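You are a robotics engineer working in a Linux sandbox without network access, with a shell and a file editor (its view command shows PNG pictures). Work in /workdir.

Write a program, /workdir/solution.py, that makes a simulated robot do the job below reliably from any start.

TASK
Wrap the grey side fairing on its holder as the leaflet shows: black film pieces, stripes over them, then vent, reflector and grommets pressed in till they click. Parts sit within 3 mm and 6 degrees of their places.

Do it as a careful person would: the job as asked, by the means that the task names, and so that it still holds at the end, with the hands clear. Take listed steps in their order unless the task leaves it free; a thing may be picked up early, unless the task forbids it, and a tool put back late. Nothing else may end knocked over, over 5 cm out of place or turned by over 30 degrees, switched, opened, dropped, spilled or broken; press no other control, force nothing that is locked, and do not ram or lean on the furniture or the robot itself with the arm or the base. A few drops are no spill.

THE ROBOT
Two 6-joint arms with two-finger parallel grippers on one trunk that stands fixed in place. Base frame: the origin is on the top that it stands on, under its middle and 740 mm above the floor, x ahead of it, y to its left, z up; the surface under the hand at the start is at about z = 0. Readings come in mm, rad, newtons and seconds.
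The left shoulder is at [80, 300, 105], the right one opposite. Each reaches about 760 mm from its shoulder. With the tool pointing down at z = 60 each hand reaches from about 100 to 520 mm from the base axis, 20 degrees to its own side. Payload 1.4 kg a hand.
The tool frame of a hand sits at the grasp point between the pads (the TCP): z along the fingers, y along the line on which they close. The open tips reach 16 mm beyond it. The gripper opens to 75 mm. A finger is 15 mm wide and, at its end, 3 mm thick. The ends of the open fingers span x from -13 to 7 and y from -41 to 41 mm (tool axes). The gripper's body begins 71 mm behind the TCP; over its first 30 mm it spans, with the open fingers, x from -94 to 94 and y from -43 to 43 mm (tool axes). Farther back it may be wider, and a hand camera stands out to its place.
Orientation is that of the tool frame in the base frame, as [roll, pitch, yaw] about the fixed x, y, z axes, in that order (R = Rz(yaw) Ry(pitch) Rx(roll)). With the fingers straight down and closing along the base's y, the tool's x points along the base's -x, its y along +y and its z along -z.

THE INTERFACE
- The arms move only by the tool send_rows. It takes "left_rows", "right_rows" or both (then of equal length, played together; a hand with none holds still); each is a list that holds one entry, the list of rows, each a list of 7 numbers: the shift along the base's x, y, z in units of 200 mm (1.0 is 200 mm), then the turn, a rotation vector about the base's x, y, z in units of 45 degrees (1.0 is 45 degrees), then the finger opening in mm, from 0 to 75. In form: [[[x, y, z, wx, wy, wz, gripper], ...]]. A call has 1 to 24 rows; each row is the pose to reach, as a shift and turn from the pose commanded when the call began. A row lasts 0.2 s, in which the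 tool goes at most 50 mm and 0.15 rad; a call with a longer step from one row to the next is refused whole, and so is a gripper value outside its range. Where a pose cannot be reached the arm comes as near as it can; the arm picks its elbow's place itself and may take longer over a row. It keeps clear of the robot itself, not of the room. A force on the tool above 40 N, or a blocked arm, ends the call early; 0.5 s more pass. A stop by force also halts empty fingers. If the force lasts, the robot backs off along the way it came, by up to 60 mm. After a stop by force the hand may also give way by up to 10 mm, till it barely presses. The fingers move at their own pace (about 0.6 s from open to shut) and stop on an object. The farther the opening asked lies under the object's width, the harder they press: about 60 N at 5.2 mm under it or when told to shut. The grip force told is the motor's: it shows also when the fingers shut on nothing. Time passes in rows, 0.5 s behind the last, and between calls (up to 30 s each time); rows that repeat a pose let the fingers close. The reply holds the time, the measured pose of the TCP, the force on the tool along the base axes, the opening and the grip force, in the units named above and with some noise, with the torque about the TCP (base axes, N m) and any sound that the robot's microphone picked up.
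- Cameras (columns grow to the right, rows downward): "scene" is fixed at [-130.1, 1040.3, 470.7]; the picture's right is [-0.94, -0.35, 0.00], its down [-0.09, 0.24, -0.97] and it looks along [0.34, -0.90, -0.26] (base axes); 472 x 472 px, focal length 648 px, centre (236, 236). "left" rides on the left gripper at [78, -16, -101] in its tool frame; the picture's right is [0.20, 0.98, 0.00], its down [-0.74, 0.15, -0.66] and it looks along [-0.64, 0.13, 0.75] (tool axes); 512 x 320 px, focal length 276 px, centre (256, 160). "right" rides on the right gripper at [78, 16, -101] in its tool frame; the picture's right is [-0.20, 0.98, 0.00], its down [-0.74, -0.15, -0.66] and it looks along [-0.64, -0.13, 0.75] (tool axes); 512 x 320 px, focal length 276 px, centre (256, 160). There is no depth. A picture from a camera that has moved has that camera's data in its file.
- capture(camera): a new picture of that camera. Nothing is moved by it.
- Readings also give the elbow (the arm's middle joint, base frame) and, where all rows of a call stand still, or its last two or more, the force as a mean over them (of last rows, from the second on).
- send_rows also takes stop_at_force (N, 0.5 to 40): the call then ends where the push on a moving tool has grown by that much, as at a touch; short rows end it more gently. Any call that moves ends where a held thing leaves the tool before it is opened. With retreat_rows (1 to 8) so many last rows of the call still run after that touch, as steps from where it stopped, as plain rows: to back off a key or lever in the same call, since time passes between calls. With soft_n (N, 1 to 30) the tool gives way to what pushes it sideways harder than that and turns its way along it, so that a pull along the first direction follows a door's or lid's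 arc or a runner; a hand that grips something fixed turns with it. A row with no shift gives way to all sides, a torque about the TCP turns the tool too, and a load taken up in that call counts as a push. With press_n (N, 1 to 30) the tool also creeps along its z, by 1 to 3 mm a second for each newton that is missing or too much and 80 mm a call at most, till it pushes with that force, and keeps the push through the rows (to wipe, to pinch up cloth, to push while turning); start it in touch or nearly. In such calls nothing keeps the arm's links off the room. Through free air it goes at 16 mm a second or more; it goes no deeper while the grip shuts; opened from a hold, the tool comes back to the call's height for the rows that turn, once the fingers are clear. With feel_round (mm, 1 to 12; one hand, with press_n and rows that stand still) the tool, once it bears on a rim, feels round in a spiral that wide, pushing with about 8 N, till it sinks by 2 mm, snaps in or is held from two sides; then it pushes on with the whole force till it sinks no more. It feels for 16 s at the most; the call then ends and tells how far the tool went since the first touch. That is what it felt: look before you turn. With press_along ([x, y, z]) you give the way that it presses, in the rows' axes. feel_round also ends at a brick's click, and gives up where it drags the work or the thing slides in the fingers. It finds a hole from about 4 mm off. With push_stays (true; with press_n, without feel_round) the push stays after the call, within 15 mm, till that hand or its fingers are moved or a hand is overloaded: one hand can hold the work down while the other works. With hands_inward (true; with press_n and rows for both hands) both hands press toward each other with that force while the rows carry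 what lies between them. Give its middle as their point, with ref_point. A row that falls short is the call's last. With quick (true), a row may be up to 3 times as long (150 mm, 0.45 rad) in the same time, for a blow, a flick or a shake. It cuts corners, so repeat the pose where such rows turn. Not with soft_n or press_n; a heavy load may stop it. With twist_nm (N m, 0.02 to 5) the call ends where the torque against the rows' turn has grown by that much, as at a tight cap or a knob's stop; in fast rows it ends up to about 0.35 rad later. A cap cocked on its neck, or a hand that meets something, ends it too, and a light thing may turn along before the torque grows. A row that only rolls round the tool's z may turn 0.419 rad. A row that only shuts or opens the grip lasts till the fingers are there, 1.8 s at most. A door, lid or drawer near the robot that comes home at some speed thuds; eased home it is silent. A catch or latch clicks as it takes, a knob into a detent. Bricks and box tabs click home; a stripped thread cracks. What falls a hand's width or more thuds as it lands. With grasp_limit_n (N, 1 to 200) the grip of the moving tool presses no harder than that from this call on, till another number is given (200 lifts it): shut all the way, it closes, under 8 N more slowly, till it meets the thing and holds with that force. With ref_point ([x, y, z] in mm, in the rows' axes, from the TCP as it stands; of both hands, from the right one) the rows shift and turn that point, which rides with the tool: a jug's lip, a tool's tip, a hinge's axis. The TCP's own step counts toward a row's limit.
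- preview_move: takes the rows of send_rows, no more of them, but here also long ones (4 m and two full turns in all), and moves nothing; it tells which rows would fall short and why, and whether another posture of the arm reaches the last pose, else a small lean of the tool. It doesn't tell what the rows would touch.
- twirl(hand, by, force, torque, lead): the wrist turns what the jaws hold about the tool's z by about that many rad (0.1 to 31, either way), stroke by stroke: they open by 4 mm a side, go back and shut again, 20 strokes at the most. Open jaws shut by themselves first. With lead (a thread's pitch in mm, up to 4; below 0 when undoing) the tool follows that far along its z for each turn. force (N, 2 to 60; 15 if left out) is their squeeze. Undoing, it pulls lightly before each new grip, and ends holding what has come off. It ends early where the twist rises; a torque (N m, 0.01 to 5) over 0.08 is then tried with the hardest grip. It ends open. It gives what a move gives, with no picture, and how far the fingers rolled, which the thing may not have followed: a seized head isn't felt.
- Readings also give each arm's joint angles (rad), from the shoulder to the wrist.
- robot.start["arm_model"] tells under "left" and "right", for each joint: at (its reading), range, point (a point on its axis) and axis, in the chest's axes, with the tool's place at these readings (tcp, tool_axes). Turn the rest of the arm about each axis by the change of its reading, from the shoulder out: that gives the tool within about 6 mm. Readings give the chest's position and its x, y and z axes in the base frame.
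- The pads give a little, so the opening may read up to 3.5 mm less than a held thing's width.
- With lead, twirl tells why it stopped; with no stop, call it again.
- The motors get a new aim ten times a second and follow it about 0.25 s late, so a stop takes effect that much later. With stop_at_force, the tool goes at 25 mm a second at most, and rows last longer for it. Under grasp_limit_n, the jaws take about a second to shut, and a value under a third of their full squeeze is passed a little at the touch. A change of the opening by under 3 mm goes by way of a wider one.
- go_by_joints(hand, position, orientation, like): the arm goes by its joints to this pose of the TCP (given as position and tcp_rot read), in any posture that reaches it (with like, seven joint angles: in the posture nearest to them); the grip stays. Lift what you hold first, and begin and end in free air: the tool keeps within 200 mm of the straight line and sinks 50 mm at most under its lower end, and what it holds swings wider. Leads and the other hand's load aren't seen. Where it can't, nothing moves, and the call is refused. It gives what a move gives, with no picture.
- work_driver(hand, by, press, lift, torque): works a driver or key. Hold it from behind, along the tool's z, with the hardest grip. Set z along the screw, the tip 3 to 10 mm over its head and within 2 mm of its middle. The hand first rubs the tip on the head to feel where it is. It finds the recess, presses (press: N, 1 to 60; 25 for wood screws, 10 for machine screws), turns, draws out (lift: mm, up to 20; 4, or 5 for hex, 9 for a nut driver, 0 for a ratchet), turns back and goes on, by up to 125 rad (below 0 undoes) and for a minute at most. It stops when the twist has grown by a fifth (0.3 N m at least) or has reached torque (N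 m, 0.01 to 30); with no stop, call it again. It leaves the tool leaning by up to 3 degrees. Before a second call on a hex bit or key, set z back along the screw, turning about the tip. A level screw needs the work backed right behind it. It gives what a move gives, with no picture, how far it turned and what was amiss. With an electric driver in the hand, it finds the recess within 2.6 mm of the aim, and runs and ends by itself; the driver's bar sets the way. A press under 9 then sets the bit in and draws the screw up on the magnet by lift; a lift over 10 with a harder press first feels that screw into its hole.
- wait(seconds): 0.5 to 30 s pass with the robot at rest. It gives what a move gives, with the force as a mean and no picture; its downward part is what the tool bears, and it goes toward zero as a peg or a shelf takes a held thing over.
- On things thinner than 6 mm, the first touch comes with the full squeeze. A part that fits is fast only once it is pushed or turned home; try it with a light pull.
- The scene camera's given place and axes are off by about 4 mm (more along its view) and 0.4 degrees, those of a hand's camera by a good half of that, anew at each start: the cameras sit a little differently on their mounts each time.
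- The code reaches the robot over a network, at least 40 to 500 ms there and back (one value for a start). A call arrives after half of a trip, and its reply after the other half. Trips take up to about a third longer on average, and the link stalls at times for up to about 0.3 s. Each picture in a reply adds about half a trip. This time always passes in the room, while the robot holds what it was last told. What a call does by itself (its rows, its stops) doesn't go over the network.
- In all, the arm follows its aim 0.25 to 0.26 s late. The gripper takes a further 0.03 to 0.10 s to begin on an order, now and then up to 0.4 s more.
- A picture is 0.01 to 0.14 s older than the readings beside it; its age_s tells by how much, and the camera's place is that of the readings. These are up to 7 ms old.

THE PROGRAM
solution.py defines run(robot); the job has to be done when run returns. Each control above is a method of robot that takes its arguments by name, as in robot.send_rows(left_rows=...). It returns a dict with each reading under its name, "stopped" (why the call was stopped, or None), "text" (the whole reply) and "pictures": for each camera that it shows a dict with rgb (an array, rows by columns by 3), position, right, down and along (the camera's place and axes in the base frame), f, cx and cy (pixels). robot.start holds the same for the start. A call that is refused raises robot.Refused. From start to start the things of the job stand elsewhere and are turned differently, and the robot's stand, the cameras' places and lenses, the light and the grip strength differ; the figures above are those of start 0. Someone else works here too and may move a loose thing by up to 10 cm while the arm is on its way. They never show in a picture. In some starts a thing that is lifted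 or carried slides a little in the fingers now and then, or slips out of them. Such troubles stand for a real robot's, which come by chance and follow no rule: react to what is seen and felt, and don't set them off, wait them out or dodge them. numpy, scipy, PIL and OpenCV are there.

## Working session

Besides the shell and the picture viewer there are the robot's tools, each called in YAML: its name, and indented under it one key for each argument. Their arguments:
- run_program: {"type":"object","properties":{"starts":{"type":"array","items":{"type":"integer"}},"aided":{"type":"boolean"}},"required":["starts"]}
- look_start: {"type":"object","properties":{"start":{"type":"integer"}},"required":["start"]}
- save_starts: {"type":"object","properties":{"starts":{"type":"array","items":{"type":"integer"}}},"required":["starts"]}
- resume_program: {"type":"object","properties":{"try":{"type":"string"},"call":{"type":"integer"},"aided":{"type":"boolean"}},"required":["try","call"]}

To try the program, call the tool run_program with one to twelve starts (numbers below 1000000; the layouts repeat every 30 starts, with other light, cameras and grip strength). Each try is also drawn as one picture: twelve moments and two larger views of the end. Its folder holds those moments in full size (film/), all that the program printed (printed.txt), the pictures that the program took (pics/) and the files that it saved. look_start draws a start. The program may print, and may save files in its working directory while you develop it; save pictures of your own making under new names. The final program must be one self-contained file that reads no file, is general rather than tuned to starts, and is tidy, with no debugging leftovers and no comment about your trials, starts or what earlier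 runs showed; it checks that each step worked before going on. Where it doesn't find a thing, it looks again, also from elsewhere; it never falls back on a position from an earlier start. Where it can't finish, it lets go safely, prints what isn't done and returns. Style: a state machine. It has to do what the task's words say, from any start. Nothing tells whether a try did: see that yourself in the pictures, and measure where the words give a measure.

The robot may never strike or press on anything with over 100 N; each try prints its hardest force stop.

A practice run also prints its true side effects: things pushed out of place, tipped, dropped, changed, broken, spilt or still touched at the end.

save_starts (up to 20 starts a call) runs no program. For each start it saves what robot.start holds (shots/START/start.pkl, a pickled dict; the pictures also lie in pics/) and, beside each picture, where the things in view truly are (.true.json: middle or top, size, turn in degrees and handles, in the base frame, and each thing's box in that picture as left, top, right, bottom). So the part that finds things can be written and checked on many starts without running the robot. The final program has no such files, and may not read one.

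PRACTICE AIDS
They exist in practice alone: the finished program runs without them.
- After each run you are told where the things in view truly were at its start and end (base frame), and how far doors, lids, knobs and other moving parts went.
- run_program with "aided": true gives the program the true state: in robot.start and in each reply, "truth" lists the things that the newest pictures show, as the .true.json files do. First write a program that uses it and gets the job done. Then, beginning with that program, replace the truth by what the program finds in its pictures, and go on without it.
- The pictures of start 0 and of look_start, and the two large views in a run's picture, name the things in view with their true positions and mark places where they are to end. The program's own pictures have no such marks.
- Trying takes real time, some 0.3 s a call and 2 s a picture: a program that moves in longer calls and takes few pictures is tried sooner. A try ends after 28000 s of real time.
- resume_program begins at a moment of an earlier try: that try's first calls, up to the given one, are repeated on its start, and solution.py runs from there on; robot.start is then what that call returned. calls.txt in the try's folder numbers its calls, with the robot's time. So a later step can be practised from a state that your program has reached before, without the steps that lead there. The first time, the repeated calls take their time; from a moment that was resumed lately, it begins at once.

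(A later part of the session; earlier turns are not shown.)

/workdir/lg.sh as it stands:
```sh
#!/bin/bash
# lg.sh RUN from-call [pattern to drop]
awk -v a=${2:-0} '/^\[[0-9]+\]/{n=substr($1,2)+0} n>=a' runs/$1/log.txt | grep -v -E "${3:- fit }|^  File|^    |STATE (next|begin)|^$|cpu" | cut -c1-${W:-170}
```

```bash
cd /workdir && cat src/c_see.py src/f_find.py
```

```text
# ---------------------------------------------------------------------------------- pictures

WIDTH, HEIGHT = 512, 320
WOOD = vec(1.22, 1.04, 0.74)
# What marks an edge: weights on the rise, from inside to outside, of brightness, warmth and redness.
DARK = [(3.3, 0, 0)] * 2
BRIGHT = [(-3.3, 0, 0)] * 2
CREASE = [(9, 0, 0), (-9, 0, 0)]
GREY = [(0, 3.5, 0)] * 2
WOODEN = [(0, -3.5, 0)] * 2
FINGER_EDGE = [(3.3, 0, 0), (0, 3.5, 0)]
RED = [(0, 0, -1.5)] * 2
TEAL = [(0, 0, 1.8)] * 2
ORANGE = [(0, -1.2, 0)] * 2


def sample(image, pixels):
    """The image at pixels[n, ..., 2]."""
    flat = (pixels.reshape(len(pixels), -1, 2) - 0.5).astype(np.float32)
    values = cv2.remap(image, flat[..., 0], flat[..., 1], cv2.INTER_LINEAR, borderMode=cv2.BORDER_REPLICATE)
    return values.reshape(pixels.shape[:-1] + image.shape[2:])


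def fill(image, polygon, value=1):
    points = np.round((np.clip(polygon, -4000, 4000) - 0.5) * 8).astype(np.int32)
    cv2.fillConvexPoly(image, cv2.convexHull(points), value, cv2.LINE_8, 3)


def wood_colour(rgb):
    """Colour of the bench in this picture, or None if too little of it shows."""
    pixels = cv2.blur(rgb, (3, 3))[::3, ::3].reshape(-1, 3) + 3.0
    warm, red = np.log(pixels[:, 0] / pixels[:, 2]), np.log(pixels[:, 0] / pixels[:, 1])
    wood = (warm > 0.34) & (warm < 0.75) & (red > 0.08) & (red < 0.36) & (pixels[:, 1] > 30)
    return np.median(pixels[wood], 0) if wood.mean() > 0.05 else None


class View:
    """A picture as brightness (the bench is 1), warmth and redness, with its camera's pose."""

    def __init__(self, rgb, wood, focal, camera):
        r, g, b = cv2.split((rgb * (WOOD / wood)).astype(np.float32))
        self.layers = np.dstack([(r + g + b) / 3, cv2.GaussianBlur(r - b, (0, 0), 0.6),
                                 cv2.GaussianBlur(r - g, (0, 0), 0.6)])
        self.focal, self.camera = focal, camera
        self.covered = np.zeros((HEIGHT, WIDTH), np.uint8)

    @property
    def eye(self):
        return place(self.camera)

    def depth(self, points):
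        return (points - self.eye) @ self.camera[:3, 2]

    def project(self, points):
        p = (points - self.eye) @ self.camera[:3, :3]
        return p[..., :2] / np.maximum(p[..., 2:], 1) * self.focal + (WIDTH / 2, HEIGHT / 2)

    def ray(self, pixels):
        flat = (pixels - vec(WIDTH / 2, HEIGHT / 2)) / self.focal
        return unit(flat @ self.camera[:3, :2].T + self.camera[:3, 2])

    def on_level(self, pixels, z):
        ray = self.ray(pixels)
        return self.eye + ray * (z - self.eye[2]) / np.minimum(ray[..., 2:], -1e-3)

    def shows(self, points, border=3):
        """Which points are in the picture and not behind the robot."""
        pixels = self.project(points)
        inside = ((pixels > border) & (pixels < (WIDTH - border, HEIGHT - border))).all(-1)
        column, row = np.moveaxis(np.where(inside[..., None], pixels, 0).astype(int), -1, 0)
        return inside & (self.depth(points) > 20) & (self.covered[row, column] == 0)

    def cover(self, pieces, grow):
        mask = np.zeros_like(self.covered)
        for piece in pieces:
            if self.depth(piece).max() > 10:
                fill(mask, self.project(piece))
        self.covered |= cv2.dilate(mask, np.ones((2 * grow + 1,) * 2, np.uint8))

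    def colours(self, pixels=None):
        """Brightness, and warmth and redness relative to it, at the pixels or in the whole picture."""
        smooth = cv2.GaussianBlur(self.layers, (0, 0), 0.8)
        light, warm, red = np.moveaxis(smooth if pixels is None else sample(smooth, pixels), -1, 0)
        return light, warm / (light + 0.1), red / (light + 0.1)


class Edges:
    """Points on a model's edges, each with its direction, the way out and the kind of its contrast."""

    def __init__(self, points, along, outward, kinds):
        self.points, self.along, self.outward = points, along, outward
        self.kinds = np.broadcast_to(kinds, (len(points), 2, 3))

    def __getitem__(self, chosen):
        return Edges(self.points[chosen], self.along[chosen], self.outward[chosen], self.kinds[chosen])

    def __len__(self):
        return len(self.points)

    @classmethod
    def join(cls, several):
        return cls(*(np.concatenate([getattr(e, name) for e in several])
                     for name in ('points', 'along', 'outward', 'kinds')))

    @classmethod
    def line(cls, a, b, kind, spacing, up=Z):
        """The edge from a to b of a face that lies on its left."""
        t = spaced(a, b, spacing, 2)[:-1, None]
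        along = np.tile(unit(b - a), (len(t), 1))
        return cls(a + t * (b - a), along, unit(np.cross(along, up)), kind)

    @classmethod
    def polygon(cls, points, kind, spacing, up=Z):
        return cls.join([cls.line(a, b, kind, spacing, up) for a, b in sides(points)])

    @classmethod
    def circle(cls, centre, radius, kind, count=12):
        outward = apply(turn(Z, np.arange(count) * 2 * np.pi / count), X)
        return cls(centre + radius * outward, np.cross(Z, outward), outward, kind)

    @classmethod
    def outline(cls, pieces, kinds, view, pose, spacing=2.5):
        """The silhouette of convex pieces at that pose, a point every few pixels."""
        flat = [view.project(apply(pose, piece)) for piece in pieces]
        hulls = [cv2.convexHull(u.astype(np.float32), returnPoints=False)[:, 0] for u in flat]
        eye = apply(inv(pose), view.eye)
        found = []
        for piece, u, hull, kind in zip(pieces, flat, hulls, kinds):
            following = np.roll(hull, -1)
            ends = np.r_[0, np.cumsum(norm(u[following] - u[hull]))]
            at = np.arange(spacing / 2, min(ends[-1], 3000), spacing)
            k = np.searchsorted(ends, at) - 1
            a, b = piece[hull[k]], piece[following[k]]
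            points = a + ((at - ends[k]) / np.diff(ends)[k])[:, None] * (b - a)
            found.append(cls(points, unit(b - a), unit(np.cross(b - a, points - eye)), kind))
        edges = cls.join(found)
        pixel = np.median(norm(edges.points - eye)) / view.focal
        probe = view.project(apply(pose, edges.points + 1.5 * pixel * edges.outward))
        free = np.ones(len(edges), bool)
        for u, hull in zip(flat, hulls):
            a, side = u[hull], u[np.roll(hull, -1)] - u[hull]
            off = probe[:, None] - a
            free &= (side[:, 0] * off[..., 1] - side[:, 1] * off[..., 0]).min(1) < 0
        return edges[free]

    def at(self, pose):
        r = pose[:3, :3].T
        return Edges(apply(pose, self.points), self.along @ r, self.outward @ r, self.kinds)

    def facing(self, eye):
        return (unit(eye - self.points) * self.outward).sum(-1)


def search_edges(view, edges, reach):
    """Looks across each edge for its contrast: the edge's normal in the picture, how many pixels
    out the contrast lies, and whether it was found."""
    pixels = view.project(edges.points)
    along = unit(view.project(edges.points + 0.5 * edges.along) - pixels)
    normal = along[:, ::-1] * (1, -1)
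    normal *= np.sign(((view.project(edges.points + 0.5 * edges.outward) - pixels) * normal).sum(1))[:, None]
    offsets = np.arange(-reach - 1.5, reach + 1.6, 0.5)
    spots = pixels[:, None] + offsets[:, None] * normal[:, None]
    profile = sample(view.layers, spots[:, :, None] + vec(-1, 0, 1)[:, None] * along[:, None, None]).mean(2)
    rise, offsets = profile[:, 4:] - profile[:, :-4], offsets[2:-2]
    score = np.einsum('nsc,nkc->nsk', rise, edges.kinds).max(-1)
    contrast = score / (0.5 * (profile[:, 4:, 0] + profile[:, :-4, 0]) + 0.15)
    peak = (score[:, 1:-1] >= score[:, :-2]) & (score[:, 1:-1] >= score[:, 2:])
    liking = np.minimum(contrast, 1.2 + 0.2 * contrast) * np.exp(-0.5 * (offsets / reach) ** 2)
    best = np.argmax(liking[:, 1:-1] * peak, 1) + 1
    rows = np.arange(len(best))
    before, here, after = (score[rows, best + k] for k in (-1, 0, 1))
    fine = 0.25 * (before - after) / np.minimum(before - 2 * here + after, -1e-6)
    return normal, offsets[best] + np.clip(fine, -0.5, 0.5), peak[rows, best - 1] & (contrast[rows, best] > 0.35)


class Fit:
    """Fits a model's pose to the edges in some views.

    edges_in(view, pose) gives the edges, in the model's frame, that the view should show. spread is
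    how far the pose may stray from the first guess (shift and turn, model axes), and reaches are
    the search widths in pixels, one for each round.
    """

    def __init__(self, views, edges_in, pose, spread, reaches):
        guess, prior = pose, np.diag(1 / np.square(spread))
        self.pose, self.seen, self.found, self.info = pose, 0, 0, np.zeros((6, 6))
        for reach in reaches:
            rows = [self._measure(view, edges_in(view, self.pose), reach) for view in views]
            slopes, misses, found = (np.concatenate(column) for column in zip(*rows))
            strayed, step = step_of(inv(guess) @ self.pose), np.zeros(6)
            for scale in (reach / 2, reach / 3, reach / 5, reach / 5):
                weights = found / (1 + ((misses - slopes @ step) / scale) ** 2) / max(0.6, reach / 3) ** 2
                self.info = (slopes.T * weights) @ slopes
                step = np.linalg.solve(self.info + prior, slopes.T @ (weights * misses) - prior @ strayed)
            self.pose = self.pose @ nudge(step)
            self.seen, self.found = len(found), int((found & (abs(misses - slopes @ step) < 1)).sum())
        self.share = self.found / max(self.seen, 1)

    def _measure(self, view, edges, reach):
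        edges = edges[view.shows(apply(self.pose, edges.points))]
        if not len(edges):
            return np.zeros((0, 6)), np.zeros(0), np.zeros(0, bool)
        placed = edges.at(self.pose)
        normal, misses, found = search_edges(view, placed, reach)
        pixels = view.project(placed.points)
        slope = np.stack([((view.project(placed.points + 0.1 * axis) - pixels) * normal).sum(1) / 0.1
                          for axis in self.pose[:3, :3].T], 1)
        return np.c_[slope, np.cross(edges.points, slope)], misses, found


def match_plan(view, z, low, high, evidence, pattern, headings, cell=4.0):
    """Finds a pattern on the level z within an area: its best pose and how well it matches.

    evidence(light, warm, red) rates the picture's colours; pattern holds (polygon, weight) pairs,
    each drawn over the ones before it.
    """
    x, y = np.meshgrid(np.arange(low[0], high[0], cell), np.arange(low[1], high[1], cell))
    points = np.dstack([x, y, np.full(x.shape, z)])
    plan = (evidence(*view.colours(view.project(points))) * view.shows(points)).astype(np.float32)
    half = int(max(norm(polygon[:, :2]).max() for polygon, _ in pattern) / cell) + 1
    best = (None, -np.inf)
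    for heading in headings:
        kernel = np.zeros((2 * half + 1,) * 2, np.float32)
        for polygon, weight in pattern:
            fill(kernel, apply(turn(Z, heading), polygon)[:, :2] / cell + half + 0.5, weight)
        score = cv2.filter2D(plan, -1, kernel / abs(kernel).sum(), borderType=cv2.BORDER_CONSTANT)
        spot = np.unravel_index(score.argmax(), score.shape)
        if score[spot] > best[1]:
            best = shift(points[spot] * (1, 1, 0)) @ turn(Z, heading), score[spot]
    return best


# ---------------------------------------------------------------------------- finding things

FREE = vec(30, 30, 30, 0.15, 0.15, 0.15)
NEARLY_KNOWN = vec(3, 3, 2, 0.015, 0.015, 0.015)


def step_up(value, level, width):
    return np.clip((value - level) / width + 0.5, 0, 1)


def whiteness(light, warm, red):
    return 2 * step_up(light, 0.75, 0.3) * step_up(-np.hypot(warm, red), -0.22, 0.12) - 1


def finger_edges(view, pose):
    pieces = finger_pieces(view.opening)
    edges = Edges.outline(pieces, [FINGER_EDGE] * len(pieces), view, pose)
    return edges[edges.points[:, 2] > -50]


def fairing_edges(view, pose, done):
    """The edges that the fairing shows when the things in done are on it."""
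    eye = apply(inv(pose), view.eye)
    rim, foot = Edges.polygon(RIM, GREY, 4), Edges.polygon(FOOT, GREY, 4)
    several = [rim[rim.facing(eye) < 0], foot[foot.facing(eye) > 0.1]]
    wrapped = {film.facet for film in FILMS if film.name in done}
    for name, facet in FACETS.items():
        if name not in wrapped:
            several.append(Edges.line(facet[-1], facet[0], CREASE, 4))
            if not wrapped:
                several.append(Edges.line(facet[0], facet[1], CREASE, 4))
    for film in FILMS[:4]:
        if film.name in done:
            edges = Edges.polygon(film.outline, DARK, 4).at(done[film.name])
            several.append(edges[edges.points[:, 2] > 41])
    openings = [Edges.circle(hole, 5.4, WOODEN) for k, hole in enumerate(LUG_HOLES) if f'grommet {k + 1}' not in done]
    if 'vent' not in done:
        openings += [Edges.polygon(SLOT, DARK, 3), Edges.circle(REFLECTOR_HOLE, 3.3, DARK)]
    edges = Edges.join(several + [e[e.facing(eye) > -0.1] for e in openings])
    return edges[~FAIRING.hides(edges.points, eye)]


def fit_fairing(view, guess, done, spread=FREE, reaches=(10, 7, 5, 3, 2, 2)):
    """The fairing's pose in the view, or None."""
    fit = Fit([view], lambda v, pose: fairing_edges(v, pose, done), guess, spread, reaches)
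    return fit if fit.found >= 45 and fit.share > 0.62 else None


def spot_fairing(view, low, high):
    """Looks for the grey fairing on its wooden holder in this area."""
    pose, score = match_plan(view, 28, low, high, lambda light, warm, red: 1 - 2 * step_up(warm, 0.22, 0.15),
                             [(TRAY * 1.1, -0.6), (FOOT, 1)], deg(np.arange(-120, -59, 5)))
    return fit_fairing(view, pose, (), reaches=(16, 12, 10, 7, 5, 3, 2, 2)) if score > 0.3 else None


def fit_block(view, guess, films, spread=FREE, reaches=(10, 7, 5, 3, 2, 2)):
    """The pose of a liner block that bears these films, or None."""
    border = Edges.polygon(LINER, BRIGHT, 4)
    several = []
    for film in films:
        low, high = film.span(-83 - film.on_liner[0, 3]) + film.on_liner[1, 3]
        border = border[(border.points[:, 0] > -80) | (abs(border.points[:, 1] - (low + high) / 2) > (high - low) / 2 + 3)]
        edges = Edges.polygon(film.outline, film.kind, 3).at(film.on_liner)
        several.append(edges[edges.points[:, 0] > -80])
    edges = Edges.join([border] + several)
    fit = Fit([view], lambda v, pose: edges, guess, spread, reaches)
    return fit if fit.found >= 50 and fit.share > 0.7 else None


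def spot_block(view, films, low, high):
    """Looks for a liner block that bears these films in this area."""
    pattern = [(LINER * 1.22, -0.7), (LINER, 1)] + [(apply(f.on_liner, f.outline), -1) for f in films]
    pose, score = match_plan(view, 70, low, high, whiteness, pattern, deg(np.arange(-60, 61, 4)))
    return fit_block(view, pose, films, reaches=(14, 10, 7, 5, 3, 2, 2)) if score > 0.3 else None


def fit_film(view, edges, guess, reaches=(12, 9, 6, 4, 3, 2)):
    """The pose on its facet of a film with these edges, or None."""
    fit = Fit([view], lambda v, pose: edges, guess, (8, 6, 0.01, 1e-4, 1e-4, 0.08), reaches)
    return fit if fit.found >= 15 and fit.share > 0.5 else None


def part_colours(view):
    """For each pixel, how much it looks like black plastic, and how much like the reflector's lens."""
    light, warm, red = view.colours()
    return (step_up(-light, -0.5, 0.14) * step_up(-warm, -0.33, 0.14),
            step_up(warm, 0.88, 0.2) * step_up(-red / np.maximum(warm, 0.1), -0.615, 0.04))


def spot_parts(view):
    """Blobs that may be loose parts: for each its place, its kind and how unlike that kind it is."""
    spots = []
    black, orange = part_colours(view)
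    blocked = cv2.dilate(view.covered, np.ones((3, 3)), borderValue=1)
    for mask, kinds in ((black, ((VENT, 70, 30), (GROMMET, 22, 19))), (orange, ((REFLECTOR, 23, 20),))):
        mask = cv2.morphologyEx(((mask > 0.5) & (view.covered == 0)).astype(np.uint8), cv2.MORPH_OPEN, np.ones((3, 3)))
        for outline in cv2.findContours(mask, cv2.RETR_EXTERNAL, cv2.CHAIN_APPROX_NONE)[0]:
            centre, size, _ = cv2.minAreaRect(outline)
            point = view.on_level(vec(*centre) + 0.5, 11)
            size = (np.sort(size)[::-1] + 1) * view.depth(point) / view.focal
            doubt, kind = min(((abs(np.log(size / usual)).sum(), kind) for kind, *usual in kinds), key=lambda k: k[0])
            doubt += 0.25 * blocked[outline[:, 0, 1], outline[:, 0, 0]].any()
            if doubt < 1.1 and view.depth(point) < 520:
                spots.append((point, kind, doubt))
    return spots


def match_part(view, part, near, attitudes, reach):
    """For each attitude of the part: how well it matches within reach of a point, and on which ray."""
    scale = 1.2 * view.focal / view.depth(near)
    half, wander = int(part.radius / 1.2) + 4, int(reach / 1.2)
    cells = np.arange(-half - wander, half + wander + 1)
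    centre = view.project(near)
    black, orange = part_colours(view)
    evidence = (2 * np.dstack([black, orange, np.maximum(black, orange * part.lens)]) - 1) * (view.covered == 0)[..., None]
    evidence[[0, -1]] = evidence[:, [0, -1]] = 0
    patch = sample(evidence.astype(np.float32), centre + scale * np.dstack(np.meshgrid(cells, cells)))
    scores, rays = [], []
    for attitude in attitudes:
        pose, drawing = shift(near) @ attitude @ shift(-part.middle), np.zeros((6 * half + 3,) * 2 + (3,), np.float32)
        paints = [(piece, (1, 0, 0)) for piece in part.pieces]
        if part.lens:
            paints = (paints[:-1] + [(part.pieces[-1], (0, 1, 0))])[::1 if apply(inv(pose), view.eye)[2] > 0 else -1]
        for piece, paint in paints:
            fill(drawing, 3 * ((view.project(apply(pose, piece)) - centre) / scale + half + 0.5), paint)
        kernel = cv2.resize(drawing, None, fx=1 / 3, fy=1 / 3, interpolation=cv2.INTER_AREA)
        inside = kernel.sum(-1)
        kernel[..., 2] = inside - cv2.dilate(inside, np.ones((3, 3)), iterations=3)
        _, score, _, spot = cv2.minMaxLoc(cv2.matchTemplate(patch, kernel / abs(kernel).sum(), cv2.TM_CCORR))
        scores.append(score)
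        rays.append(view.ray(centre + scale * (vec(*spot) - wander)))
    return np.array(scores), np.array(rays)


def fit_jointly(views, part, pose, tilt):
    """Fits the part in views whose cameras may each be a little off."""
    views = [copy.copy(view) for view in views]
    for _ in range(2):
        for view in views:
            alone = Fit([view], part.edges, pose, (4, 4, 4, 1e-4, 1e-4, 1e-4), (8, 5, 3))
            view.camera = shift(place(pose) - place(alone.pose)) @ view.camera
        fit = Fit(views, part.edges, pose, (2, 2, 2, tilt, tilt, 0.1), (4, 3, 2))
        pose = fit.pose
    return fit


def recognise(views, part, near):
    """The pose of such a part near a point, from views in different directions, or None."""
    def match(attitudes, reach):
        scores, rays = map(np.array, zip(*(match_part(view, part, near, attitudes, reach) for view in views)))
        across = np.eye(3) - rays[..., None] * rays[..., None, :]
        pull = sum(a @ view.eye for a, view in zip(across, views)) + 0.01 * near
        return scores.mean(0), np.linalg.solve(across.sum(0) + 0.01 * np.eye(3), pull[..., None])[..., 0]

    scores, middles = match(part.attitudes[::3], 24)
    near = middles[scores.argmax()]
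    scores, middles = match(part.attitudes, 8)
    upright = part.attitudes[:, 2, 2] > 0.99
    best = (0.55, None)
    for k in [*np.argsort(-scores * upright)[:1 + 2 * (not part.round)], *np.argsort(-scores * ~upright)[:5]]:
        if scores[k] > 0.45:
            pose = shift(middles[k]) @ part.attitudes[k] @ shift(-part.middle)
            fit = fit_jointly(views, part, pose, 0.02 if upright[k] else 0.15)
            best = max(best, (fit.share + 0.06 * upright[k], fit.pose), key=lambda b: b[0])
    return best[1]


def fit_part(view, part, guess, spread, reaches=(12, 9, 6, 4, 3, 2)):
    """The part's pose in the view, or None."""
    fit = Fit([view], part.edges, guess, spread, reaches)
    return fit if fit.found >= 14 and fit.share > 0.55 else None
```

```bash
cd /workdir && cat src/g_cell.py src/i_part.py src/j_job.py; cat hook.py x_mix.py x_all.py build.py
```

```text
# ------------------------------------------------------------------------- the bench as a whole

class Cell:
    """The robot at its bench, and what it knows of the things there."""

    def __init__(self, robot):
        self.bench = Bench()
        self.arms = {hand: Arm(robot, hand, self.bench) for hand in SIDE}
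        left, right = self.arms.values()
        left.other, right.other = right, left
        self.calibration = Calibration([left, right])
        self.blocks = {}
        self.done = {}
        self.search = Search(self)

    @property
    def fairing(self):
        return self.calibration.fairing

    def park(self, arm):
        side = SIDE[arm.hand]
        x, y, z = grid([330, 290], [380, 440], [210, 250])
        tools = frame(np.c_[x, side * y, z], -X, vec(0.55, 0.15 * side, -0.82))
        tool = arm.choose(tools, np.arange(len(tools), dtype=float), 15)
        if tool is None:
            raise Trouble(f'the {arm.hand} arm finds no place to wait')
        if norm(place(tool) - place(arm.tool)) > 10:
            arm.travel(tool)

    def sight_fairing(self, arm, view, search=False):
        """Fits the fairing in the view and calibrates with it; gives the fit or None."""
        fit = None if self.fairing is None else fit_fairing(view, self.fairing, self.done)
        if fit is None and search:
            fit = spot_fairing(view, (100, -420), (520, 320))
        if fit is not None:
            self.calibration.add(arm, view, fit)
            self.bench.set_fairing(self.fairing)
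        return fit

    def find_fairing(self, arm):
        for y in (-50, -190, 90, -50):
            guess = shift([300, y, 0]) @ turn(Z, deg(-90)) if self.fairing is None else self.fairing
            view = arm.look_at(apply(guess, RIM + 2 * Z), 390, vec(0.45, -0.3 * SIDE[arm.hand] + y / 1000, -0.85),
                               AJAR)
            if view is not None and self.sight_fairing(arm, view, search=True):
                return
        raise Trouble('the fairing is not to be seen')

    def calibrate(self, arm):
        """Finds the camera's true mount from the fingers, and the arm's errors from views of the fairing."""
        side = SIDE[arm.hand]
        views = [arm.view_of(arm.robot.start['pictures'][arm.hand])]
        views[0].opening = arm.robot.start[arm.hand + '_opening']
        self.find_fairing(arm)
        for toward, wrist in (((0.5, -0.3, -0.8), (0, 0)), ((0.1, -0.5, -0.85), (-0.4, 0.8)),
                              ((0.6, -0.1, -0.8), (0.6, -0.2)), ((0.7, -0.55, -0.5), (0, -1.2)),
                              ((0.2, -0.8, -0.55), (-0.6, 1.5)), ((0.5, -0.6, -0.6), (-0.7, -0.4)),
                              ((0.3, -0.2, -0.9), (0.3, 0.6)), ((0.6, -0.4, -0.7), (0.3, -0.7))):
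            view = arm.look_at(apply(self.fairing, RIM + 2 * Z), 280, vec(*toward) * (1, side, 1), AJAR,
                               wrist=side * vec(*wrist), stiffness=1.5)
            if view is not None and self.sight_fairing(arm, view, search=True):
                views.append(view)
        if len(views) < 5:
            raise Trouble(f'the {arm.hand} camera sees the fairing too badly')
        for view in views:
            view.camera = arm.told_mount
            view.covered[:] = 0
        fit = Fit(views, finger_edges, np.eye(4), (2, 2, 2, 1e-4, 1e-4, 1e-4), (9, 6, 4, 2, 2))
        arm.mount = inv(fit.pose) @ arm.told_mount

    def films_on(self, hand):
        return [film for film in FILMS if film.hand == hand and film.name not in self.done]

    def set_block(self, hand, pose):
        self.blocks[hand] = pose
        self.bench.set_block(hand, pose)

    def find_block(self, arm):
        side = SIDE[arm.hand]
        around = self.blocks.get(arm.hand, shift(place(self.fairing) + (115, 320 * side, 0)))
        for aside, toward in (((0, 0, 0), (0.5, 0, -0.85)), ((-70, -60 * side, 0), (0.3, -0.2 * side, -0.9)),
                              ((0, 90 * side, 0), (0.6, 0.1 * side, -0.8))):
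            view = arm.look_at(apply(around, LINER + 3 * Z) + aside, 300, vec(*toward))
            fit = view and spot_block(view, self.films_on(arm.hand), place(around) - 220, place(around) + 220)
            if fit:
                middle = apply(fit.pose, 70 * Z)
                self.set_block(arm.hand, frame(middle * (1, 1, 0), fit.pose[:3, 0], Z))
                return
        raise Trouble(f'the {arm.hand} liner block is not to be seen')

    def survey(self):
        for arm in self.arms.values():
            up = shift(75 * Z) @ arm.tool
            outward = unit(np.cross(Z, place(up) - shoulder(arm.hand)))
            arm.glide(frame(place(up), up[:3, 0], apply(turn(outward, deg(-20)), -Z)))
        self.park(self.arms['right'])
        for arm in self.arms.values():
            self.calibrate(arm)
            self.park(arm)
        for arm in self.arms.values():
            self.find_block(arm)
            self.park(arm)
        del self.bench.solids['unknown']


# ---------------------------------------------------------------------------- pressing parts in

# At the pick and at the hole, the hand first stops this far off and takes a picture.
STAND_OFF = 28


class Search:
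    """Looks over the bench, patch by patch, and keeps the blobs that may be parts."""

    def __init__(self, cell):
        self.cell, self.blobs = cell, []
        x, y = grid(np.arange(130, 620, 20), np.arange(-700, 440, 20))
        self.spots = np.c_[x, y, np.full(len(x), 21)]
        self.unseen, self.bare = np.ones(len(x), bool), np.zeros(len(x), bool)

    def arms_for(self, point):
        return sorted(self.cell.arms.values(), key=lambda arm: norm(shoulder(arm.hand) - point))

    def look(self, points, distance, toward, level=21):
        """A picture of the points, with everything blanked out that stands above that level; or None."""
        for arm in self.arms_for(points.mean(0)):
            self.cell.park(arm.other)
            view = arm.look_at(points, distance, toward)
            if view is not None:
                view.cover([apply(block @ film.on_liner, film.outline)
                            for hand, block in self.cell.blocks.items() for film in self.cell.films_on(hand)], 7)
                return self.cell.bench.blank_out(view, level)
        return None

    def forget(self, point, reach):
        """Takes the bench round the point as not seen."""
        self.unseen |= norm(self.spots - point) < reach
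        self.blobs = [blob for blob in self.blobs if norm(blob[0] - point) > reach]

    def scan(self, around, slant):
        """Looks at the best patch that is still unseen."""
        bench = self.cell.bench
        possible = (bench.distance(self.spots, VAGUE) > 0) & (apply(inv(self.cell.fairing), self.spots)[:, 0] < 450)
        self.unseen &= possible
        spots = self.spots[self.unseen]
        if not len(spots):
            return
        near = norm(spots[:, None] - spots) < 110
        best = np.argmax(np.sqrt(near.sum(1)) / (norm(spots - around) + 120))
        view = self.look(spots[near[best]], 290, vec((spots[best, 0] - 250) / 800, slant, -1))
        self.unseen &= norm(self.spots - spots[best]) > 35
        if view is None:
            return
        floor = self.spots - 15 * Z
        sight = floor - view.eye
        seen = (view.shows(floor, 12) & ~bench.hides(floor, view.eye, VAGUE)
                & (norm(sight) < 440) & (unit(sight)[:, 2] < -0.6))
        self.unseen &= ~seen
        _, warm, _ = view.colours(view.project(floor[seen]))
        self.bare[seen] = (warm > 0.3) & (warm < 0.62)
        for blob in spot_parts(view):
            if norm(self.spots[possible] - blob[0]).min() < 25:
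                twins = [b for b in self.blobs if norm(b[0] - blob[0]) < 18 and b[1] is blob[1]]
                self.blobs = [b for b in self.blobs if norm(b[0] - blob[0]) >= 18 or b[1] is not blob[1]]
                self.blobs.append(min(twins + [blob], key=lambda b: b[2]))

    def examine(self, part, point):
        """The pose of such a part near the point, from close-ups in two directions; or None."""
        box = point + corners(-np.ones(3), np.ones(3)) * (part.radius, part.radius, 0) * 0.8 + 8 * Z
        outward = unit((point - shoulder(self.arms_for(point)[0].hand)) * (1, 1, 0))
        views = [self.look(box, 160, 0.75 * apply(turn(Z, aside), outward) - Z) for aside in deg([-50, 50])]
        views = [view for view in views if view is not None]
        return recognise(views, part, point) if views else None

    def find(self, part, around):
        """The pose of a loose part of this kind. The search spreads out from a point."""
        for slant in (0, 0.35, -0.35):
            while True:
                fussy = self.unseen.any()
                likely = [k for k, (_, kind, doubt, *_) in enumerate(self.blobs)
                          if (kind is part and doubt < 0.55) or (not fussy and kind.round == part.round)]
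                if likely:
                    point = self.blobs.pop(min(likely, key=lambda k: self.blobs[k][2]))[0]
                    pose = self.examine(part, point)
                    if pose is not None:
                        self.blobs = [b for b in self.blobs if norm(b[0] - place(pose)) > part.radius]
                        return pose
                    if fussy:
                        self.unseen |= norm(self.spots - point) < 110
                        around = point
                elif fussy:
                    self.scan(around, slant)
                else:
                    break
            self.unseen[:] = True
        raise Trouble(f'no loose {part.name} is to be seen')

    def free_spots(self):
        """Places on the bench where a part can be put down."""
        floor = self.spots * (1, 1, 0)
        taken = ~self.bare | (self.cell.bench.distance(self.spots - 15 * Z, VAGUE + ('bench',)) < 10)
        return floor[(norm(floor[:, None] - floor[taken]) > 30).all(1)]


class PartWork:
    """The states that take one part from the bench to its hole. Each returns the next state."""

    def __init__(self, cell, part):
        self.cell, self.part, self.name = cell, part, part.name
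        self.pose = self.arm = self.grasp = self.goal = self.hole = None
        self.last_seen = None

    def begin(self):
        self.pose = self.cell.search.find(self.part, place(self.cell.fairing) if self.last_seen is None else self.last_seen)
        self.pose[2, 3] -= min(apply(self.pose, self.part.points)[:, 2].min(), 0)
        self.last_seen = apply(self.pose, self.part.middle)
        return self.approach

    # Planning.

    def grasps(self, upright):
        """Tool poses in the part's frame, with how each is turned about the peg and leans from it."""
        part = self.part
        headings = range(0, 360, 15 if part.round else 180 if upright else 90)
        heading, lean = grid(deg(headings), deg(range(-50, 51, 10) if upright else range(-140, 141, 10)))
        height = np.where(part.round | (abs(np.sin(heading)) < 0.5), part.grip_at, 1)
        return shift(height[:, None] * Z) @ turn(Z, heading) @ turn(Y, lean + np.pi) @ shift(2.8 * Z), heading, lean

    def opening(self, grasp):
        return min(np.ptp(self.part.points @ grasp[:3, 1]) + (15 if self.part.round else 9), WIDE)

    def cost_of(self, arm, tools, opening, way_off):
        """What speaks against these tool poses, and against the way to them; inf if they are not possible."""
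        downward = np.arccos(np.clip(-tools[:, 2, 2], -1, 1))
        costs = np.where(downward < deg(66), (downward / deg(30)) ** 2 + np.maximum(tools[:, 2, 0], 0), np.inf)
        for poses in (tools, way_off):
            fine = np.isfinite(costs)
            costs[fine] += arm.strain(poses[fine], opening, ('clutter',))
        return costs

    def picks(self, arm, upright):
        """The best few grasps for each lean: their costs, poses, headings and leans."""
        grasps, heading, lean = self.grasps(upright)
        tools = self.pose @ grasps
        costs = 8 * tools[:, 2, 1] ** 2
        openings = np.round([self.opening(grasp) for grasp in grasps], -1)
        for opening in np.unique(openings):
            same = openings == opening
            costs[same] += self.cost_of(arm, tools[same], self.opening(grasps[same][0]),
                                        tools[same] @ shift(-STAND_OFF * Z))
        best = [k for value in np.unique(lean)
                for k in np.argsort(np.where(lean == value, costs, np.inf))[:1 if self.part.round else 4]
                if np.isfinite(costs[k]) and lean[k] == value]
        return [(costs[k], grasps[k], heading[k], lean[k]) for k in best]

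    def ways_in(self, arm, pick):
        """The best way to bring the part, held so, to each of its free holes."""
        cost, grasp, heading, lean = pick
        spins = turn(Z, deg(np.arange(0, 360 if self.part.round else 1, 15)))
        for hole, at in self.part.places.items():
            if hole not in self.cell.done:
                goals = self.cell.fairing @ shift(at) @ spins
                tools = goals @ shift(2 * Z) @ grasp
                inward = unit((place(self.cell.fairing) - place(tools)) * (1, 1, 0))
                costs = (self.cost_of(arm, tools, self.opening(grasp) - 6, shift((STAND_OFF + 5) * Z) @ tools)
                         + 0.4 * (tools[:, :3, 0] * inward).sum(1))
                yield cost + costs.min(), arm, grasp, goals[costs.argmin()], hole

    def ways_down(self, arm, pick, spots):
        """The best way to put the part, held so, down on one of the spots as upright as can be."""
        cost, grasp, heading, lean = pick
        tilt = lean - np.clip(lean, -deg(50), deg(50))
        attitudes = turn(Z, deg(np.arange(0, 360, 30))) @ turn(Y, -tilt) @ turn(Z, -heading)
        height = 1 - apply(attitudes[0], self.part.points)[:, 2].min()
        goals = (shift(spots + height * Z)[:, None] @ attitudes).reshape(-1, 4, 4)
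        costs = self.cost_of(arm, goals @ grasp, self.opening(grasp), shift(STAND_OFF * Z) @ goals @ grasp)
        costs += norm(place(goals) - place(self.pose)) / 300
        return cost + costs.min() + 20 * abs(tilt), arm, grasp, goals[costs.argmin()], None

    def plan(self):
        """Chooses arm, grasp and hole. A part that lies, or that must change hands, is put down first."""
        upright = self.pose[2, 2] > np.cos(deg(12))
        picks = [(arm, pick) for arm in self.cell.arms.values() for pick in self.picks(arm, upright)]
        ways = [way for arm, pick in picks if upright for way in self.ways_in(arm, pick)]
        if not any(np.isfinite(way[0]) for way in ways):
            spots = self.cell.search.free_spots()
            wanted = vec(220, 0, 0) if upright else place(self.pose)
            spots = spots[np.argsort(norm(spots - wanted))[:24:2]]
            ways = [self.ways_down(arm, pick, spots) for arm, pick in picks if len(spots)]
        ways = [way for way in ways if np.isfinite(way[0])]
        if not ways:
            raise Trouble(f'neither arm can take the {self.name} where it lies')
        _, self.arm, self.grasp, self.goal, self.hole = min(ways, key=lambda way: way[0])

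    # Taking the part.

    def approach(self):
        """Brings the open fingers over the part, and makes sure where it is."""
        self.plan()
        arm = self.arm
        self.cell.park(arm.other)
        tool = self.pose @ self.grasp @ shift(-STAND_OFF * Z)
        arm.travel(shift(18 * Z) @ tool, self.opening(self.grasp))
        for _ in range(3):
            arm.glide(tool, pace=12, rest=3)
            fit = fit_part(arm.snap(), self.part, self.pose, (4, 4, 4, 0.02, 0.02, 0.01 if self.part.round else 0.06))
            if fit is None:
                self.cell.search.forget(self.last_seen, 120)
                raise Trouble(f'the {self.name} is no longer where it was')
            self.pose = fit.pose
            tool = self.pose @ self.grasp @ shift(-STAND_OFF * Z)
            if norm(place(tool) - place(arm.tool)) < 5:
                break
        return self.take

    def in_hand(self, view):
        """Sees how the part sits in the fingers; tells whether it was found."""
        guess = view.tool @ inv(self.grasp)
        fit = fit_part(view, self.part, guess, (2, 2, 1.5, 0.04, 0.04, 0.01 if self.part.round else 0.05), (8, 5, 3, 2))
        if fit:
            self.grasp = inv(fit.pose) @ view.tool
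        return bool(fit)

    def holds(self):
        return self.arm.opening > 8

    def take(self):
        arm, tool = self.arm, self.pose @ self.grasp
        arm.glide(tool @ shift(-16 * Z), tool, pace=6, rest=2)
        arm.settle(tool, 1.2)
        self.grasp = inv(self.pose) @ arm.tool
        arm.set_grip(SHUT, grasp_limit_n=30)
        self.grasp[:3, 3] -= self.grasp[:3, 1] * (self.grasp[:3, 1] @ (place(self.grasp) - self.part.grip_at * Z))
        arm.glide(shift(14 * Z) @ tool, shift(14 * Z) @ tool @ shift(-20 * Z), pace=8, rest=3)
        if not self.holds():
            raise Trouble(f'the {self.name} was not taken')
        self.in_hand(arm.snap())
        return self.set_down if self.hole is None else self.bring

    def carry(self, goal):
        """Brings the part to a pose over the goal."""
        arm = self.arm
        arm.load = np.c_[apply(inv(self.grasp), corners(self.part.low, self.part.high)), np.zeros(8)]
        try:
            arm.travel(shift((STAND_OFF + 5) * Z) @ goal @ self.grasp, pace=25, rest=3)
        finally:
            arm.load = np.zeros((0, 4))
        if not self.holds():
            raise Trouble(f'the {self.name} has slipped out of the fingers')

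    def let_go(self, opening):
        arm = self.arm
        arm.push(0 * Z)
        arm.set_grip(opening, grasp_limit_n=200)
        arm.glide(arm.tool @ shift(-14 * Z), shift(14 * Z) @ arm.tool @ shift(-14 * Z), pace=8)

    def set_down(self):
        self.carry(self.goal)
        self.last_seen = apply(self.goal, self.part.middle)
        self.arm.glide(shift(-3 * Z) @ self.goal @ self.grasp, pace=5, rest=2, in_air=False)
        self.let_go(self.opening(self.grasp))
        self.cell.search.blobs.insert(0, (self.last_seen, self.part, -1))
        return self.begin

    # Putting it in.

    def bring(self):
        """Brings the part over its hole, and sees where both are."""
        arm, cell, part = self.arm, self.cell, self.part
        self.carry(self.goal)
        self.last_seen = place(self.goal)
        view = arm.snap()
        self.in_hand(view)
        view.cover([apply(view.tool @ inv(self.grasp), part.points)], 3)
        fit = Fit([view], lambda v, pose: fairing_edges(v, pose, cell.done), cell.fairing,
                  (2, 2, 1.5, 0.003, 0.003, 0.006), (7, 5, 3, 2))
        if fit.found >= 20 and fit.share > 0.5:
            self.goal = fit.pose @ inv(cell.fairing) @ self.goal
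        return self.insert

    def probe(self, offset):
        """Lowers the peg that far beside the supposed hole; tells where the part stops, from its seat."""
        arm, seated = self.arm, self.goal @ shift(offset) @ self.grasp
        over = shift((self.part.depth + 3) * Z) @ seated
        arm.glide(over, pace=6, rest=2)
        arm.settle(over, 0.8, 2)
        arm.glide(shift(-Z) @ seated, pace=3, rest=2, in_air=False)
        return place(inv(self.goal) @ arm.tool @ inv(self.grasp))

    def withdraw(self):
        self.arm.push(0 * Z, 1)
        self.arm.glide(shift(4 * Z) @ self.arm.tool, pace=4)

    def insert(self):
        """Feels for the hole with the peg, each time where it is now most likely to be."""
        x, y = grid(*[np.arange(-5, 5.1, 0.5)] * 2)
        offsets = np.c_[x, y, 0 * x]
        likely = np.exp(-0.5 * (norm(offsets) / 1.6) ** 2)
        self.arm.heard = ''
        for _ in range(20):
            stop = self.probe(offsets[likely.argmax()])
            if stop[2] < self.part.depth / 2:
                break
            likely *= 1 - 0.85 * np.exp(-0.5 * (norm(offsets - stop * (1, 1, 0)) / 1.0) ** 2)
            self.withdraw()
        else:
            raise Trouble(f'the {self.name} does not find its hole')
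        self.goal = self.goal @ shift(stop * (1, 1, 0))
        self.click(IN_GRIP)
        self.let_go(self.opening(self.grasp) - 6)
        return self.check if self.clicked() else self.press

    def clicked(self):
        return self.arm.heard.rfind('snap') > self.arm.heard.rfind('pop')

    def click(self, forces):
        for force in forces:
            if not self.clicked():
                self.arm.push(-force * Z)

    def press(self):
        """Presses on the part with the shut fingertips until it clicks."""
        arm = self.arm
        tools = arm.fingertips_on(apply(self.goal, self.part.high * Z)[None], Z)
        if tools is None:
            raise Trouble(f'the {self.name} cannot be pressed')
        arm.travel(shift(22 * Z) @ tools[0], SHUT)
        arm.glide(shift(6 * Z) @ tools[0], pace=6, rest=2)
        arm.settle(shift(6 * Z) @ tools[0], 1, 2)
        arm.glide(shift(-2 * Z) @ tools[0], pace=3, rest=1, in_air=False)
        self.click(ON_TOP)
        arm.push(0 * Z)
        arm.glide(shift(25 * Z) @ tools[0], pace=10, rest=2)
        return self.check

    def check(self):
        part, cell = self.part, self.cell
        cell.bench.solids[self.hole] = Solid.box(part.low, part.high).at(self.goal)
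        box = apply(self.goal, corners(part.low * (1, 1, 0), part.high))
        outward = unit((place(self.goal) - place(cell.fairing)) * (1, 1, 0))
        view = self.arm.look_at(box[1::2] + 3 * Z, 170, 0.3 * X - 0.4 * outward - Z)
        cell.done[self.hole] = inv(cell.fairing) @ self.goal
        return None


IN_GRIP = (4, 6, 8, 10, 12)
ON_TOP = (4, 6, 8, 10, 12, 15, 18, 22)

# ----------------------------------------------------------------------------------- the job

class Job:
    """The state machine. A state is a method that returns the next state."""

    def __init__(self, robot):
        self.cell = Cell(robot)
        self.queue = ([FilmWork(self.cell, film) for film in FILMS]
                      + [PartWork(self.cell, part) for part in PARTS for _ in part.places])
        self.state = self.survey

    def survey(self):
        self.cell.survey()
        return self.next_piece

    def next_piece(self):
        self.work = self.queue.pop(0) if self.queue else None
        return self.finish if self.work is None else self.work.begin

    def finish(self):
        for arm in self.cell.arms.values():
            self.cell.park(arm)
        self.queue = None

    def step(self):
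        self.state = self.state() or self.next_piece

    def run(self):
        while self.queue is not None:
            self.step()


def run(robot):
    Job(robot).run()
# ---- dev hook (not in the final program)
import pickle as _pk, sys as _sys, time as _time, traceback as _tb, types as _ty, io as _io
np.set_printoptions(precision=2,suppress=True,linewidth=200)
_REC=[]; _LOG=open('log.txt','w',buffering=1); _N=[0]; _CK={}
def log(*a): print(f'[{_N[0]}]',*a,file=_LOG)
class _Robot:
    def __init__(s,r): s.r=r; s.start=r.start; s.Refused=r.Refused; _REC.append(('start',{},r.start))
    def __getattr__(s,name):
        def call(**k):
            o=getattr(s.r,name)(**k); _REC.append((name,k,o)); _N[0]+=1
            if name!='capture':
                extra=[l for l in o['text'].split('\n') if l and not l.startswith(('stops so far','t:','left_','right_','chest','left joints','right joints'))]
                if extra and name!='preview_move': log('  !',name,[a for a in k if 'rows' in a],' | '.join(extra)[:300])
            return o
        return call
class _P(_pk.Pickler):
    def persistent_id(s,o):
        if isinstance(o,_Robot): return 'robot'
        if isinstance(o,Film): return ('film',FILMS.index(o))
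        if isinstance(o,type) and globals().get(o.__name__) is o and o is not Rotation: return ('class',o.__name__)
        if isinstance(o,Part): return ('part',PARTS.index(o))
def _dump(o): b=_io.BytesIO(); _P(b).dump(o); return b.getvalue()
def _load(b,robot):
    class U(_pk.Unpickler):
        def persistent_load(s,p): return robot if p=='robot' else FILMS[p[1]] if p[0]=='film' else PARTS[p[1]] if p[0]=='part' else globals()[p[1]]
    return U(_io.BytesIO(b)).load()
def dev(main):
    def run(robot):
        t=_time.process_time()
        try: main(_Robot(robot))
        except Exception: log(_tb.format_exc()); print('DEV CRASH')
        finally: log('cpu',_time.process_time()-t); _pk.dump(_REC,open('rec.pkl','wb')); _pk.dump(_CK,open('ck.pkl','wb'))
    return run
def watch(owner,name,say):
    f=getattr(owner,name) if not isinstance(owner,dict) else owner[name]
    def g(*a,**k):
        r=f(*a,**k); say(r,*a,**k); return r
    g.__name__=name
    if isinstance(owner,dict): owner[name]=g
    else: setattr(owner,name,g)
def _st(T): return step_of(T)*[1,1,1,57.3,57.3,57.3]
_fit0=Fit.__init__
def _fit(s,views,e,pose,spread,reaches):
    _fit0(s,views,e,pose,spread,reaches); log('   fit',_sys._getframe(1).f_code.co_name,f'{s.found}/{s.seen}',_st(inv(pose)@s.pose))
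Fit.__init__=_fit
def make_job(robot):
    if not RESUME: return Job(robot)
    ck=_pk.load(open(f'/workdir/runs/{RESUME[0]}/ck.pkl','rb')); _N[0]=RESUME[1]
    return _load(ck[RESUME[1]],robot)
def drive(job,stop=lambda name,piece: False):
    _JOB[:]=[job]
    while job.queue is not None:
        name,piece=job.state.__name__,getattr(job.state.__self__,'name','')
        _CK[_N[0]]=_dump(job); log('STATE',name,piece,'t',job.cell.arms['left'].reply['t'])
        if stop(name,piece): break
        job.step()
watch(FilmWork,'plan',lambda r,s: log('plan',s.name,'edge',s.edge,'pitch',np.degrees(s.pitches).round(),'roll',np.sign(s.rolls),'skew %.0f'%np.degrees(s.skew),'side',s.side))
watch(FilmWork,'measure',lambda r,s,v,f: log('measure',r,_st(inv(s.film.target)@s.lying)[[0,1,5]],'misfit %.2f'%s.misfit(),'holder',apply(inv(s.cell.fairing@s.film.target@shift(s.film.hold(s.edge))),place(s.holder.tool)),'lag',s.holder.lag()@(s.cell.fairing@s.film.target)[:3,:3]))
watch(FilmWork,'dab',lambda r,s,a,tools: log('dab',a.hand,len(tools),'off',(place(a.tool)-place(tools[-1]))@(s.cell.fairing@s.lying)[:3,:3],'lean %.0f'%np.degrees(np.arccos(-tools[0][:3,2]@(s.cell.fairing@s.lying)[:3,2])),'force',a.force))
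_LAG=[]
watch(Arm,'lag',lambda r,s: _LAG.append(int(round(norm(r)))) if _sys._getframe(2).f_code.co_name=='peel' else None)
watch(FilmWork,'peel',lambda r,s: (log('lags',_LAG),_LAG.clear()))
def variant():
    import os,re
    log('cwd',os.getcwd()); m=re.search(r'start(\d+)',os.getcwd())
    if m and not RESUME: return int(m.group(1))//30
    for k in range(100):
        try: os.mkdir(f'/workdir/cnt/{k}'); return k
        except FileExistsError: pass
def half_survey(c,hand):
    for arm in c.arms.values():
        up = shift(75 * Z) @ arm.tool; outward = unit(np.cross(Z, place(up) - shoulder(arm.hand)))
        arm.glide(frame(place(up), up[:3, 0], apply(turn(outward, deg(-20)), -Z)))
    arm=c.arms[hand]; c.park(arm.other); c.calibrate(arm); c.find_block(arm); del c.bench.solids['unknown']
watch(Search,'examine',lambda r,s,part,p: log('examine',part.name,p.round(),None if r is None else (place(r).round(1),'tilt %.0f'%np.degrees(np.arccos(min(1,r[2,2]))))))
watch(Search,'scan',lambda r,s,a,b: log('scan unseen',s.unseen.sum(),[(x[1].name[0],*x[0][:2].round().astype(int).tolist(),round(float(x[2]),1)) for x in s.blobs]))
watch(PartWork,'plan',lambda r,s: log('plan',s.name,s.arm.hand,s.hole,'pick z',(s.pose@s.grasp)[:3,2],'x',(s.pose@s.grasp)[:3,0],'place z',(s.goal@s.grasp)[:3,2],'x',(s.goal@s.grasp)[:3,0],place(s.goal).round()))
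watch(PartWork,'in_hand',lambda r,s,v: log('in_hand',r,'tips',place(s.grasp),'z',s.grasp[:3,2],'opening',s.arm.opening))
_JOB=[]
def _pushlog(r,s,f,*a,**k):
    w=_JOB[0].work
    if f.any(): log('push',f[2],'force',s.force,'part-goal',place(inv(w.goal)@s.tool@inv(w.grasp)),'op',s.opening,s.heard)
watch(Arm,'push',_pushlog)
watch(PartWork,'probe',lambda r,s,o: log('probe',o[:2],'->',r,'turn',np.degrees(rotvec(inv(s.goal)@s.arm.tool@inv(s.grasp))),'F',s.arm.force,s.arm.heard))
@dev
def run(robot):
    global SLANT,TRAIL,SPACING,IN_GRIP
    job=make_job(robot); v=variant()
    if v%2==0:
        job.queue=job.queue[6:]
        if v%4==2: IN_GRIP=()
        ins=PartWork.insert
        def insert(s):
            s.arm.heard=''; rnd=np.random.default_rng(len(job.queue)+v)
            for k in range(10 if len(job.queue)>1 else 0):
                s.probe(np.r_[rnd.uniform(-2.5,2.5,2),0])
                if s.arm.heard: s.let_go(s.opening(s.grasp)-6); return s.check
                s.arm.push(0*Z,1); s.arm.glide(shift((s.part.depth+3)*Z)@s.goal@s.grasp,pace=4)
            s.in_hand(s.arm.snap())
            return ins(s)
        PartWork.insert=insert
    else:
        job.queue=job.queue[:6]; SPACING=22
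        SLANT,TRAIL={1:(20,0.08),3:(0,0.0),5:(20,0.16)}[v]
        al=FilmWork.align
        def align(s):
            r=al(s)
            if r==s.tack and s.landings<4: s.lift(); s.holder.glide(s.tools()[HANGING],pace=6,rest=4); return s.land
            return r
        FilmWork.align=align
    drive(job,lambda n,p: job.cell.arms['left'].reply['t']>650)
@dev
def run(robot): drive(make_job(robot))
"""build.py [final | dev x_foo.py [RUN CALL]]"""
import glob,sys
src=''.join(open(f).read() for f in sorted(glob.glob('/workdir/src/*.py'))).rstrip()+'\n'
open('/workdir/core.py','w').write(src)
a=sys.argv
if len(a)>1:
    res=f'RESUME={(a[3],int(a[4])) if len(a)>4 else None}\n'
    open('/workdir/solution.py','w').write(src if a[1]=='final' else src+'\n\n'+res+open('/workdir/hook.py').read()+'\n'+open(a[2]).read())
```

```bash
cd /workdir && for n in 35 37 44; do echo == $n; W=200 ./lg.sh 033_start$n 45 | head -20; done
```

```text
== 35
[51] STATE approach long film t 114.5
[51] plan long film edge 1 pitch [35. 35. 35. 35. 35. 35. 35. 35.] roll [0. 0. 0. 0. 0. 0. 0. 0.] skew 0 side 1
[53] STATE peel long film t 120.0
[74] lags [15, 6, 3, 3, 4, 3, 3, 3, 3, 3, 1, 1, 1, 1, 0, 1, 0]
[74] STATE carry long film t 153.3
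[75] STATE land long film t 159.3
[78] STATE align long film t 172.3
[80] measure False [ 0. -0.  0.] misfit 0.00 holder [ 7.64  0.11 32.18] lag [-0.17 -0.05 -0.35]
[82] measure False [ 0. -0.  0.] misfit 0.00 holder [ 7.64 -0.01 32.24] lag [-0.17 -0.05 -0.35]
[84] measure False [ 0. -0.  0.] misfit 0.00 holder [ 7.55 -0.02 32.25] lag [-0.08  0.02 -0.33]
[86] measure False [ 0. -0.  0.] misfit 0.00 holder [ 7.55 -0.12 32.22] lag [-0.07  0.03 -0.33]
[86] Traceback (most recent call last):
<run_path>.Trouble: the long film is not to be seen on the fairing
== 37
[49] STATE approach long film t 84.6
[49] plan long film edge 1 pitch [35. 35. 35. 35. 40. 50. 40. 35.] roll [0. 0. 0. 0. 0. 0. 0. 0.] skew 0 side 1
[51] STATE peel long film t 90.2
[72] lags [11, 1, 2, 3, 2, 3, 3, 3, 3, 2, 3, 0, 0, 0, 0, 3, 1]
[72] STATE carry long film t 119.1
[73] STATE land long film t 124.6
[75] STATE align long film t 135.0
[77] measure False [ 0. -0.  0.] misfit 0.00 holder [11.75 -1.99 34.47] lag [-2.31  0.75 -0.57]
[79] measure False [ 0. -0.  0.] misfit 0.00 holder [11.75 -1.99 34.47] lag [-2.31  0.75 -0.57]
[81] measure False [ 0. -0.  0.] misfit 0.00 holder [11.75 -2.08 34.43] lag [-2.37  0.76 -0.58]
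[83] measure False [ 0. -0.  0.] misfit 0.00 holder [11.65 -2.08 34.43] lag [-2.27  0.74 -0.56]
[83] Traceback (most recent call last):
<run_path>.Trouble: the long film is not to be seen on the fairing
== 44
[50] STATE approach long film t 99.9
[51] plan long film edge 1 pitch [35. 35. 35. 35. 35. 35. 35. 35.] roll [0. 0. 0. 0. 0. 0. 0. 0.] skew 0 side 1
[53] STATE peel long film t 106.4
[74] lags [11, 19, 18, 4, 4, 5, 5, 5, 6, 6, 6, 1, 0, 0, 0, 1, 3]
[74] STATE carry long film t 135.9
[75] STATE land long film t 141.2
[78] STATE align long film t 153.5
[80] measure False [ 0. -0.  0.] misfit 0.00 holder [ 8.8  -1.06 33.66] lag [-0.57 -0.07 -0.91]
[82] measure False [ 0. -0.  0.] misfit 0.00 holder [ 8.99 -0.96 33.68] lag [-0.56  0.14 -0.84]
[84] measure False [ 0. -0.  0.] misfit 0.00 holder [ 8.99 -0.96 33.68] lag [-0.56  0.14 -0.84]
[86] measure False [ 0. -0.  0.] misfit 0.00 holder [ 8.9  -0.93 33.59] lag [-0.59  0.13 -0.89]
[86] Traceback (most recent call last):
<run_path>.Trouble: the long film is not to be seen on the fairing
```

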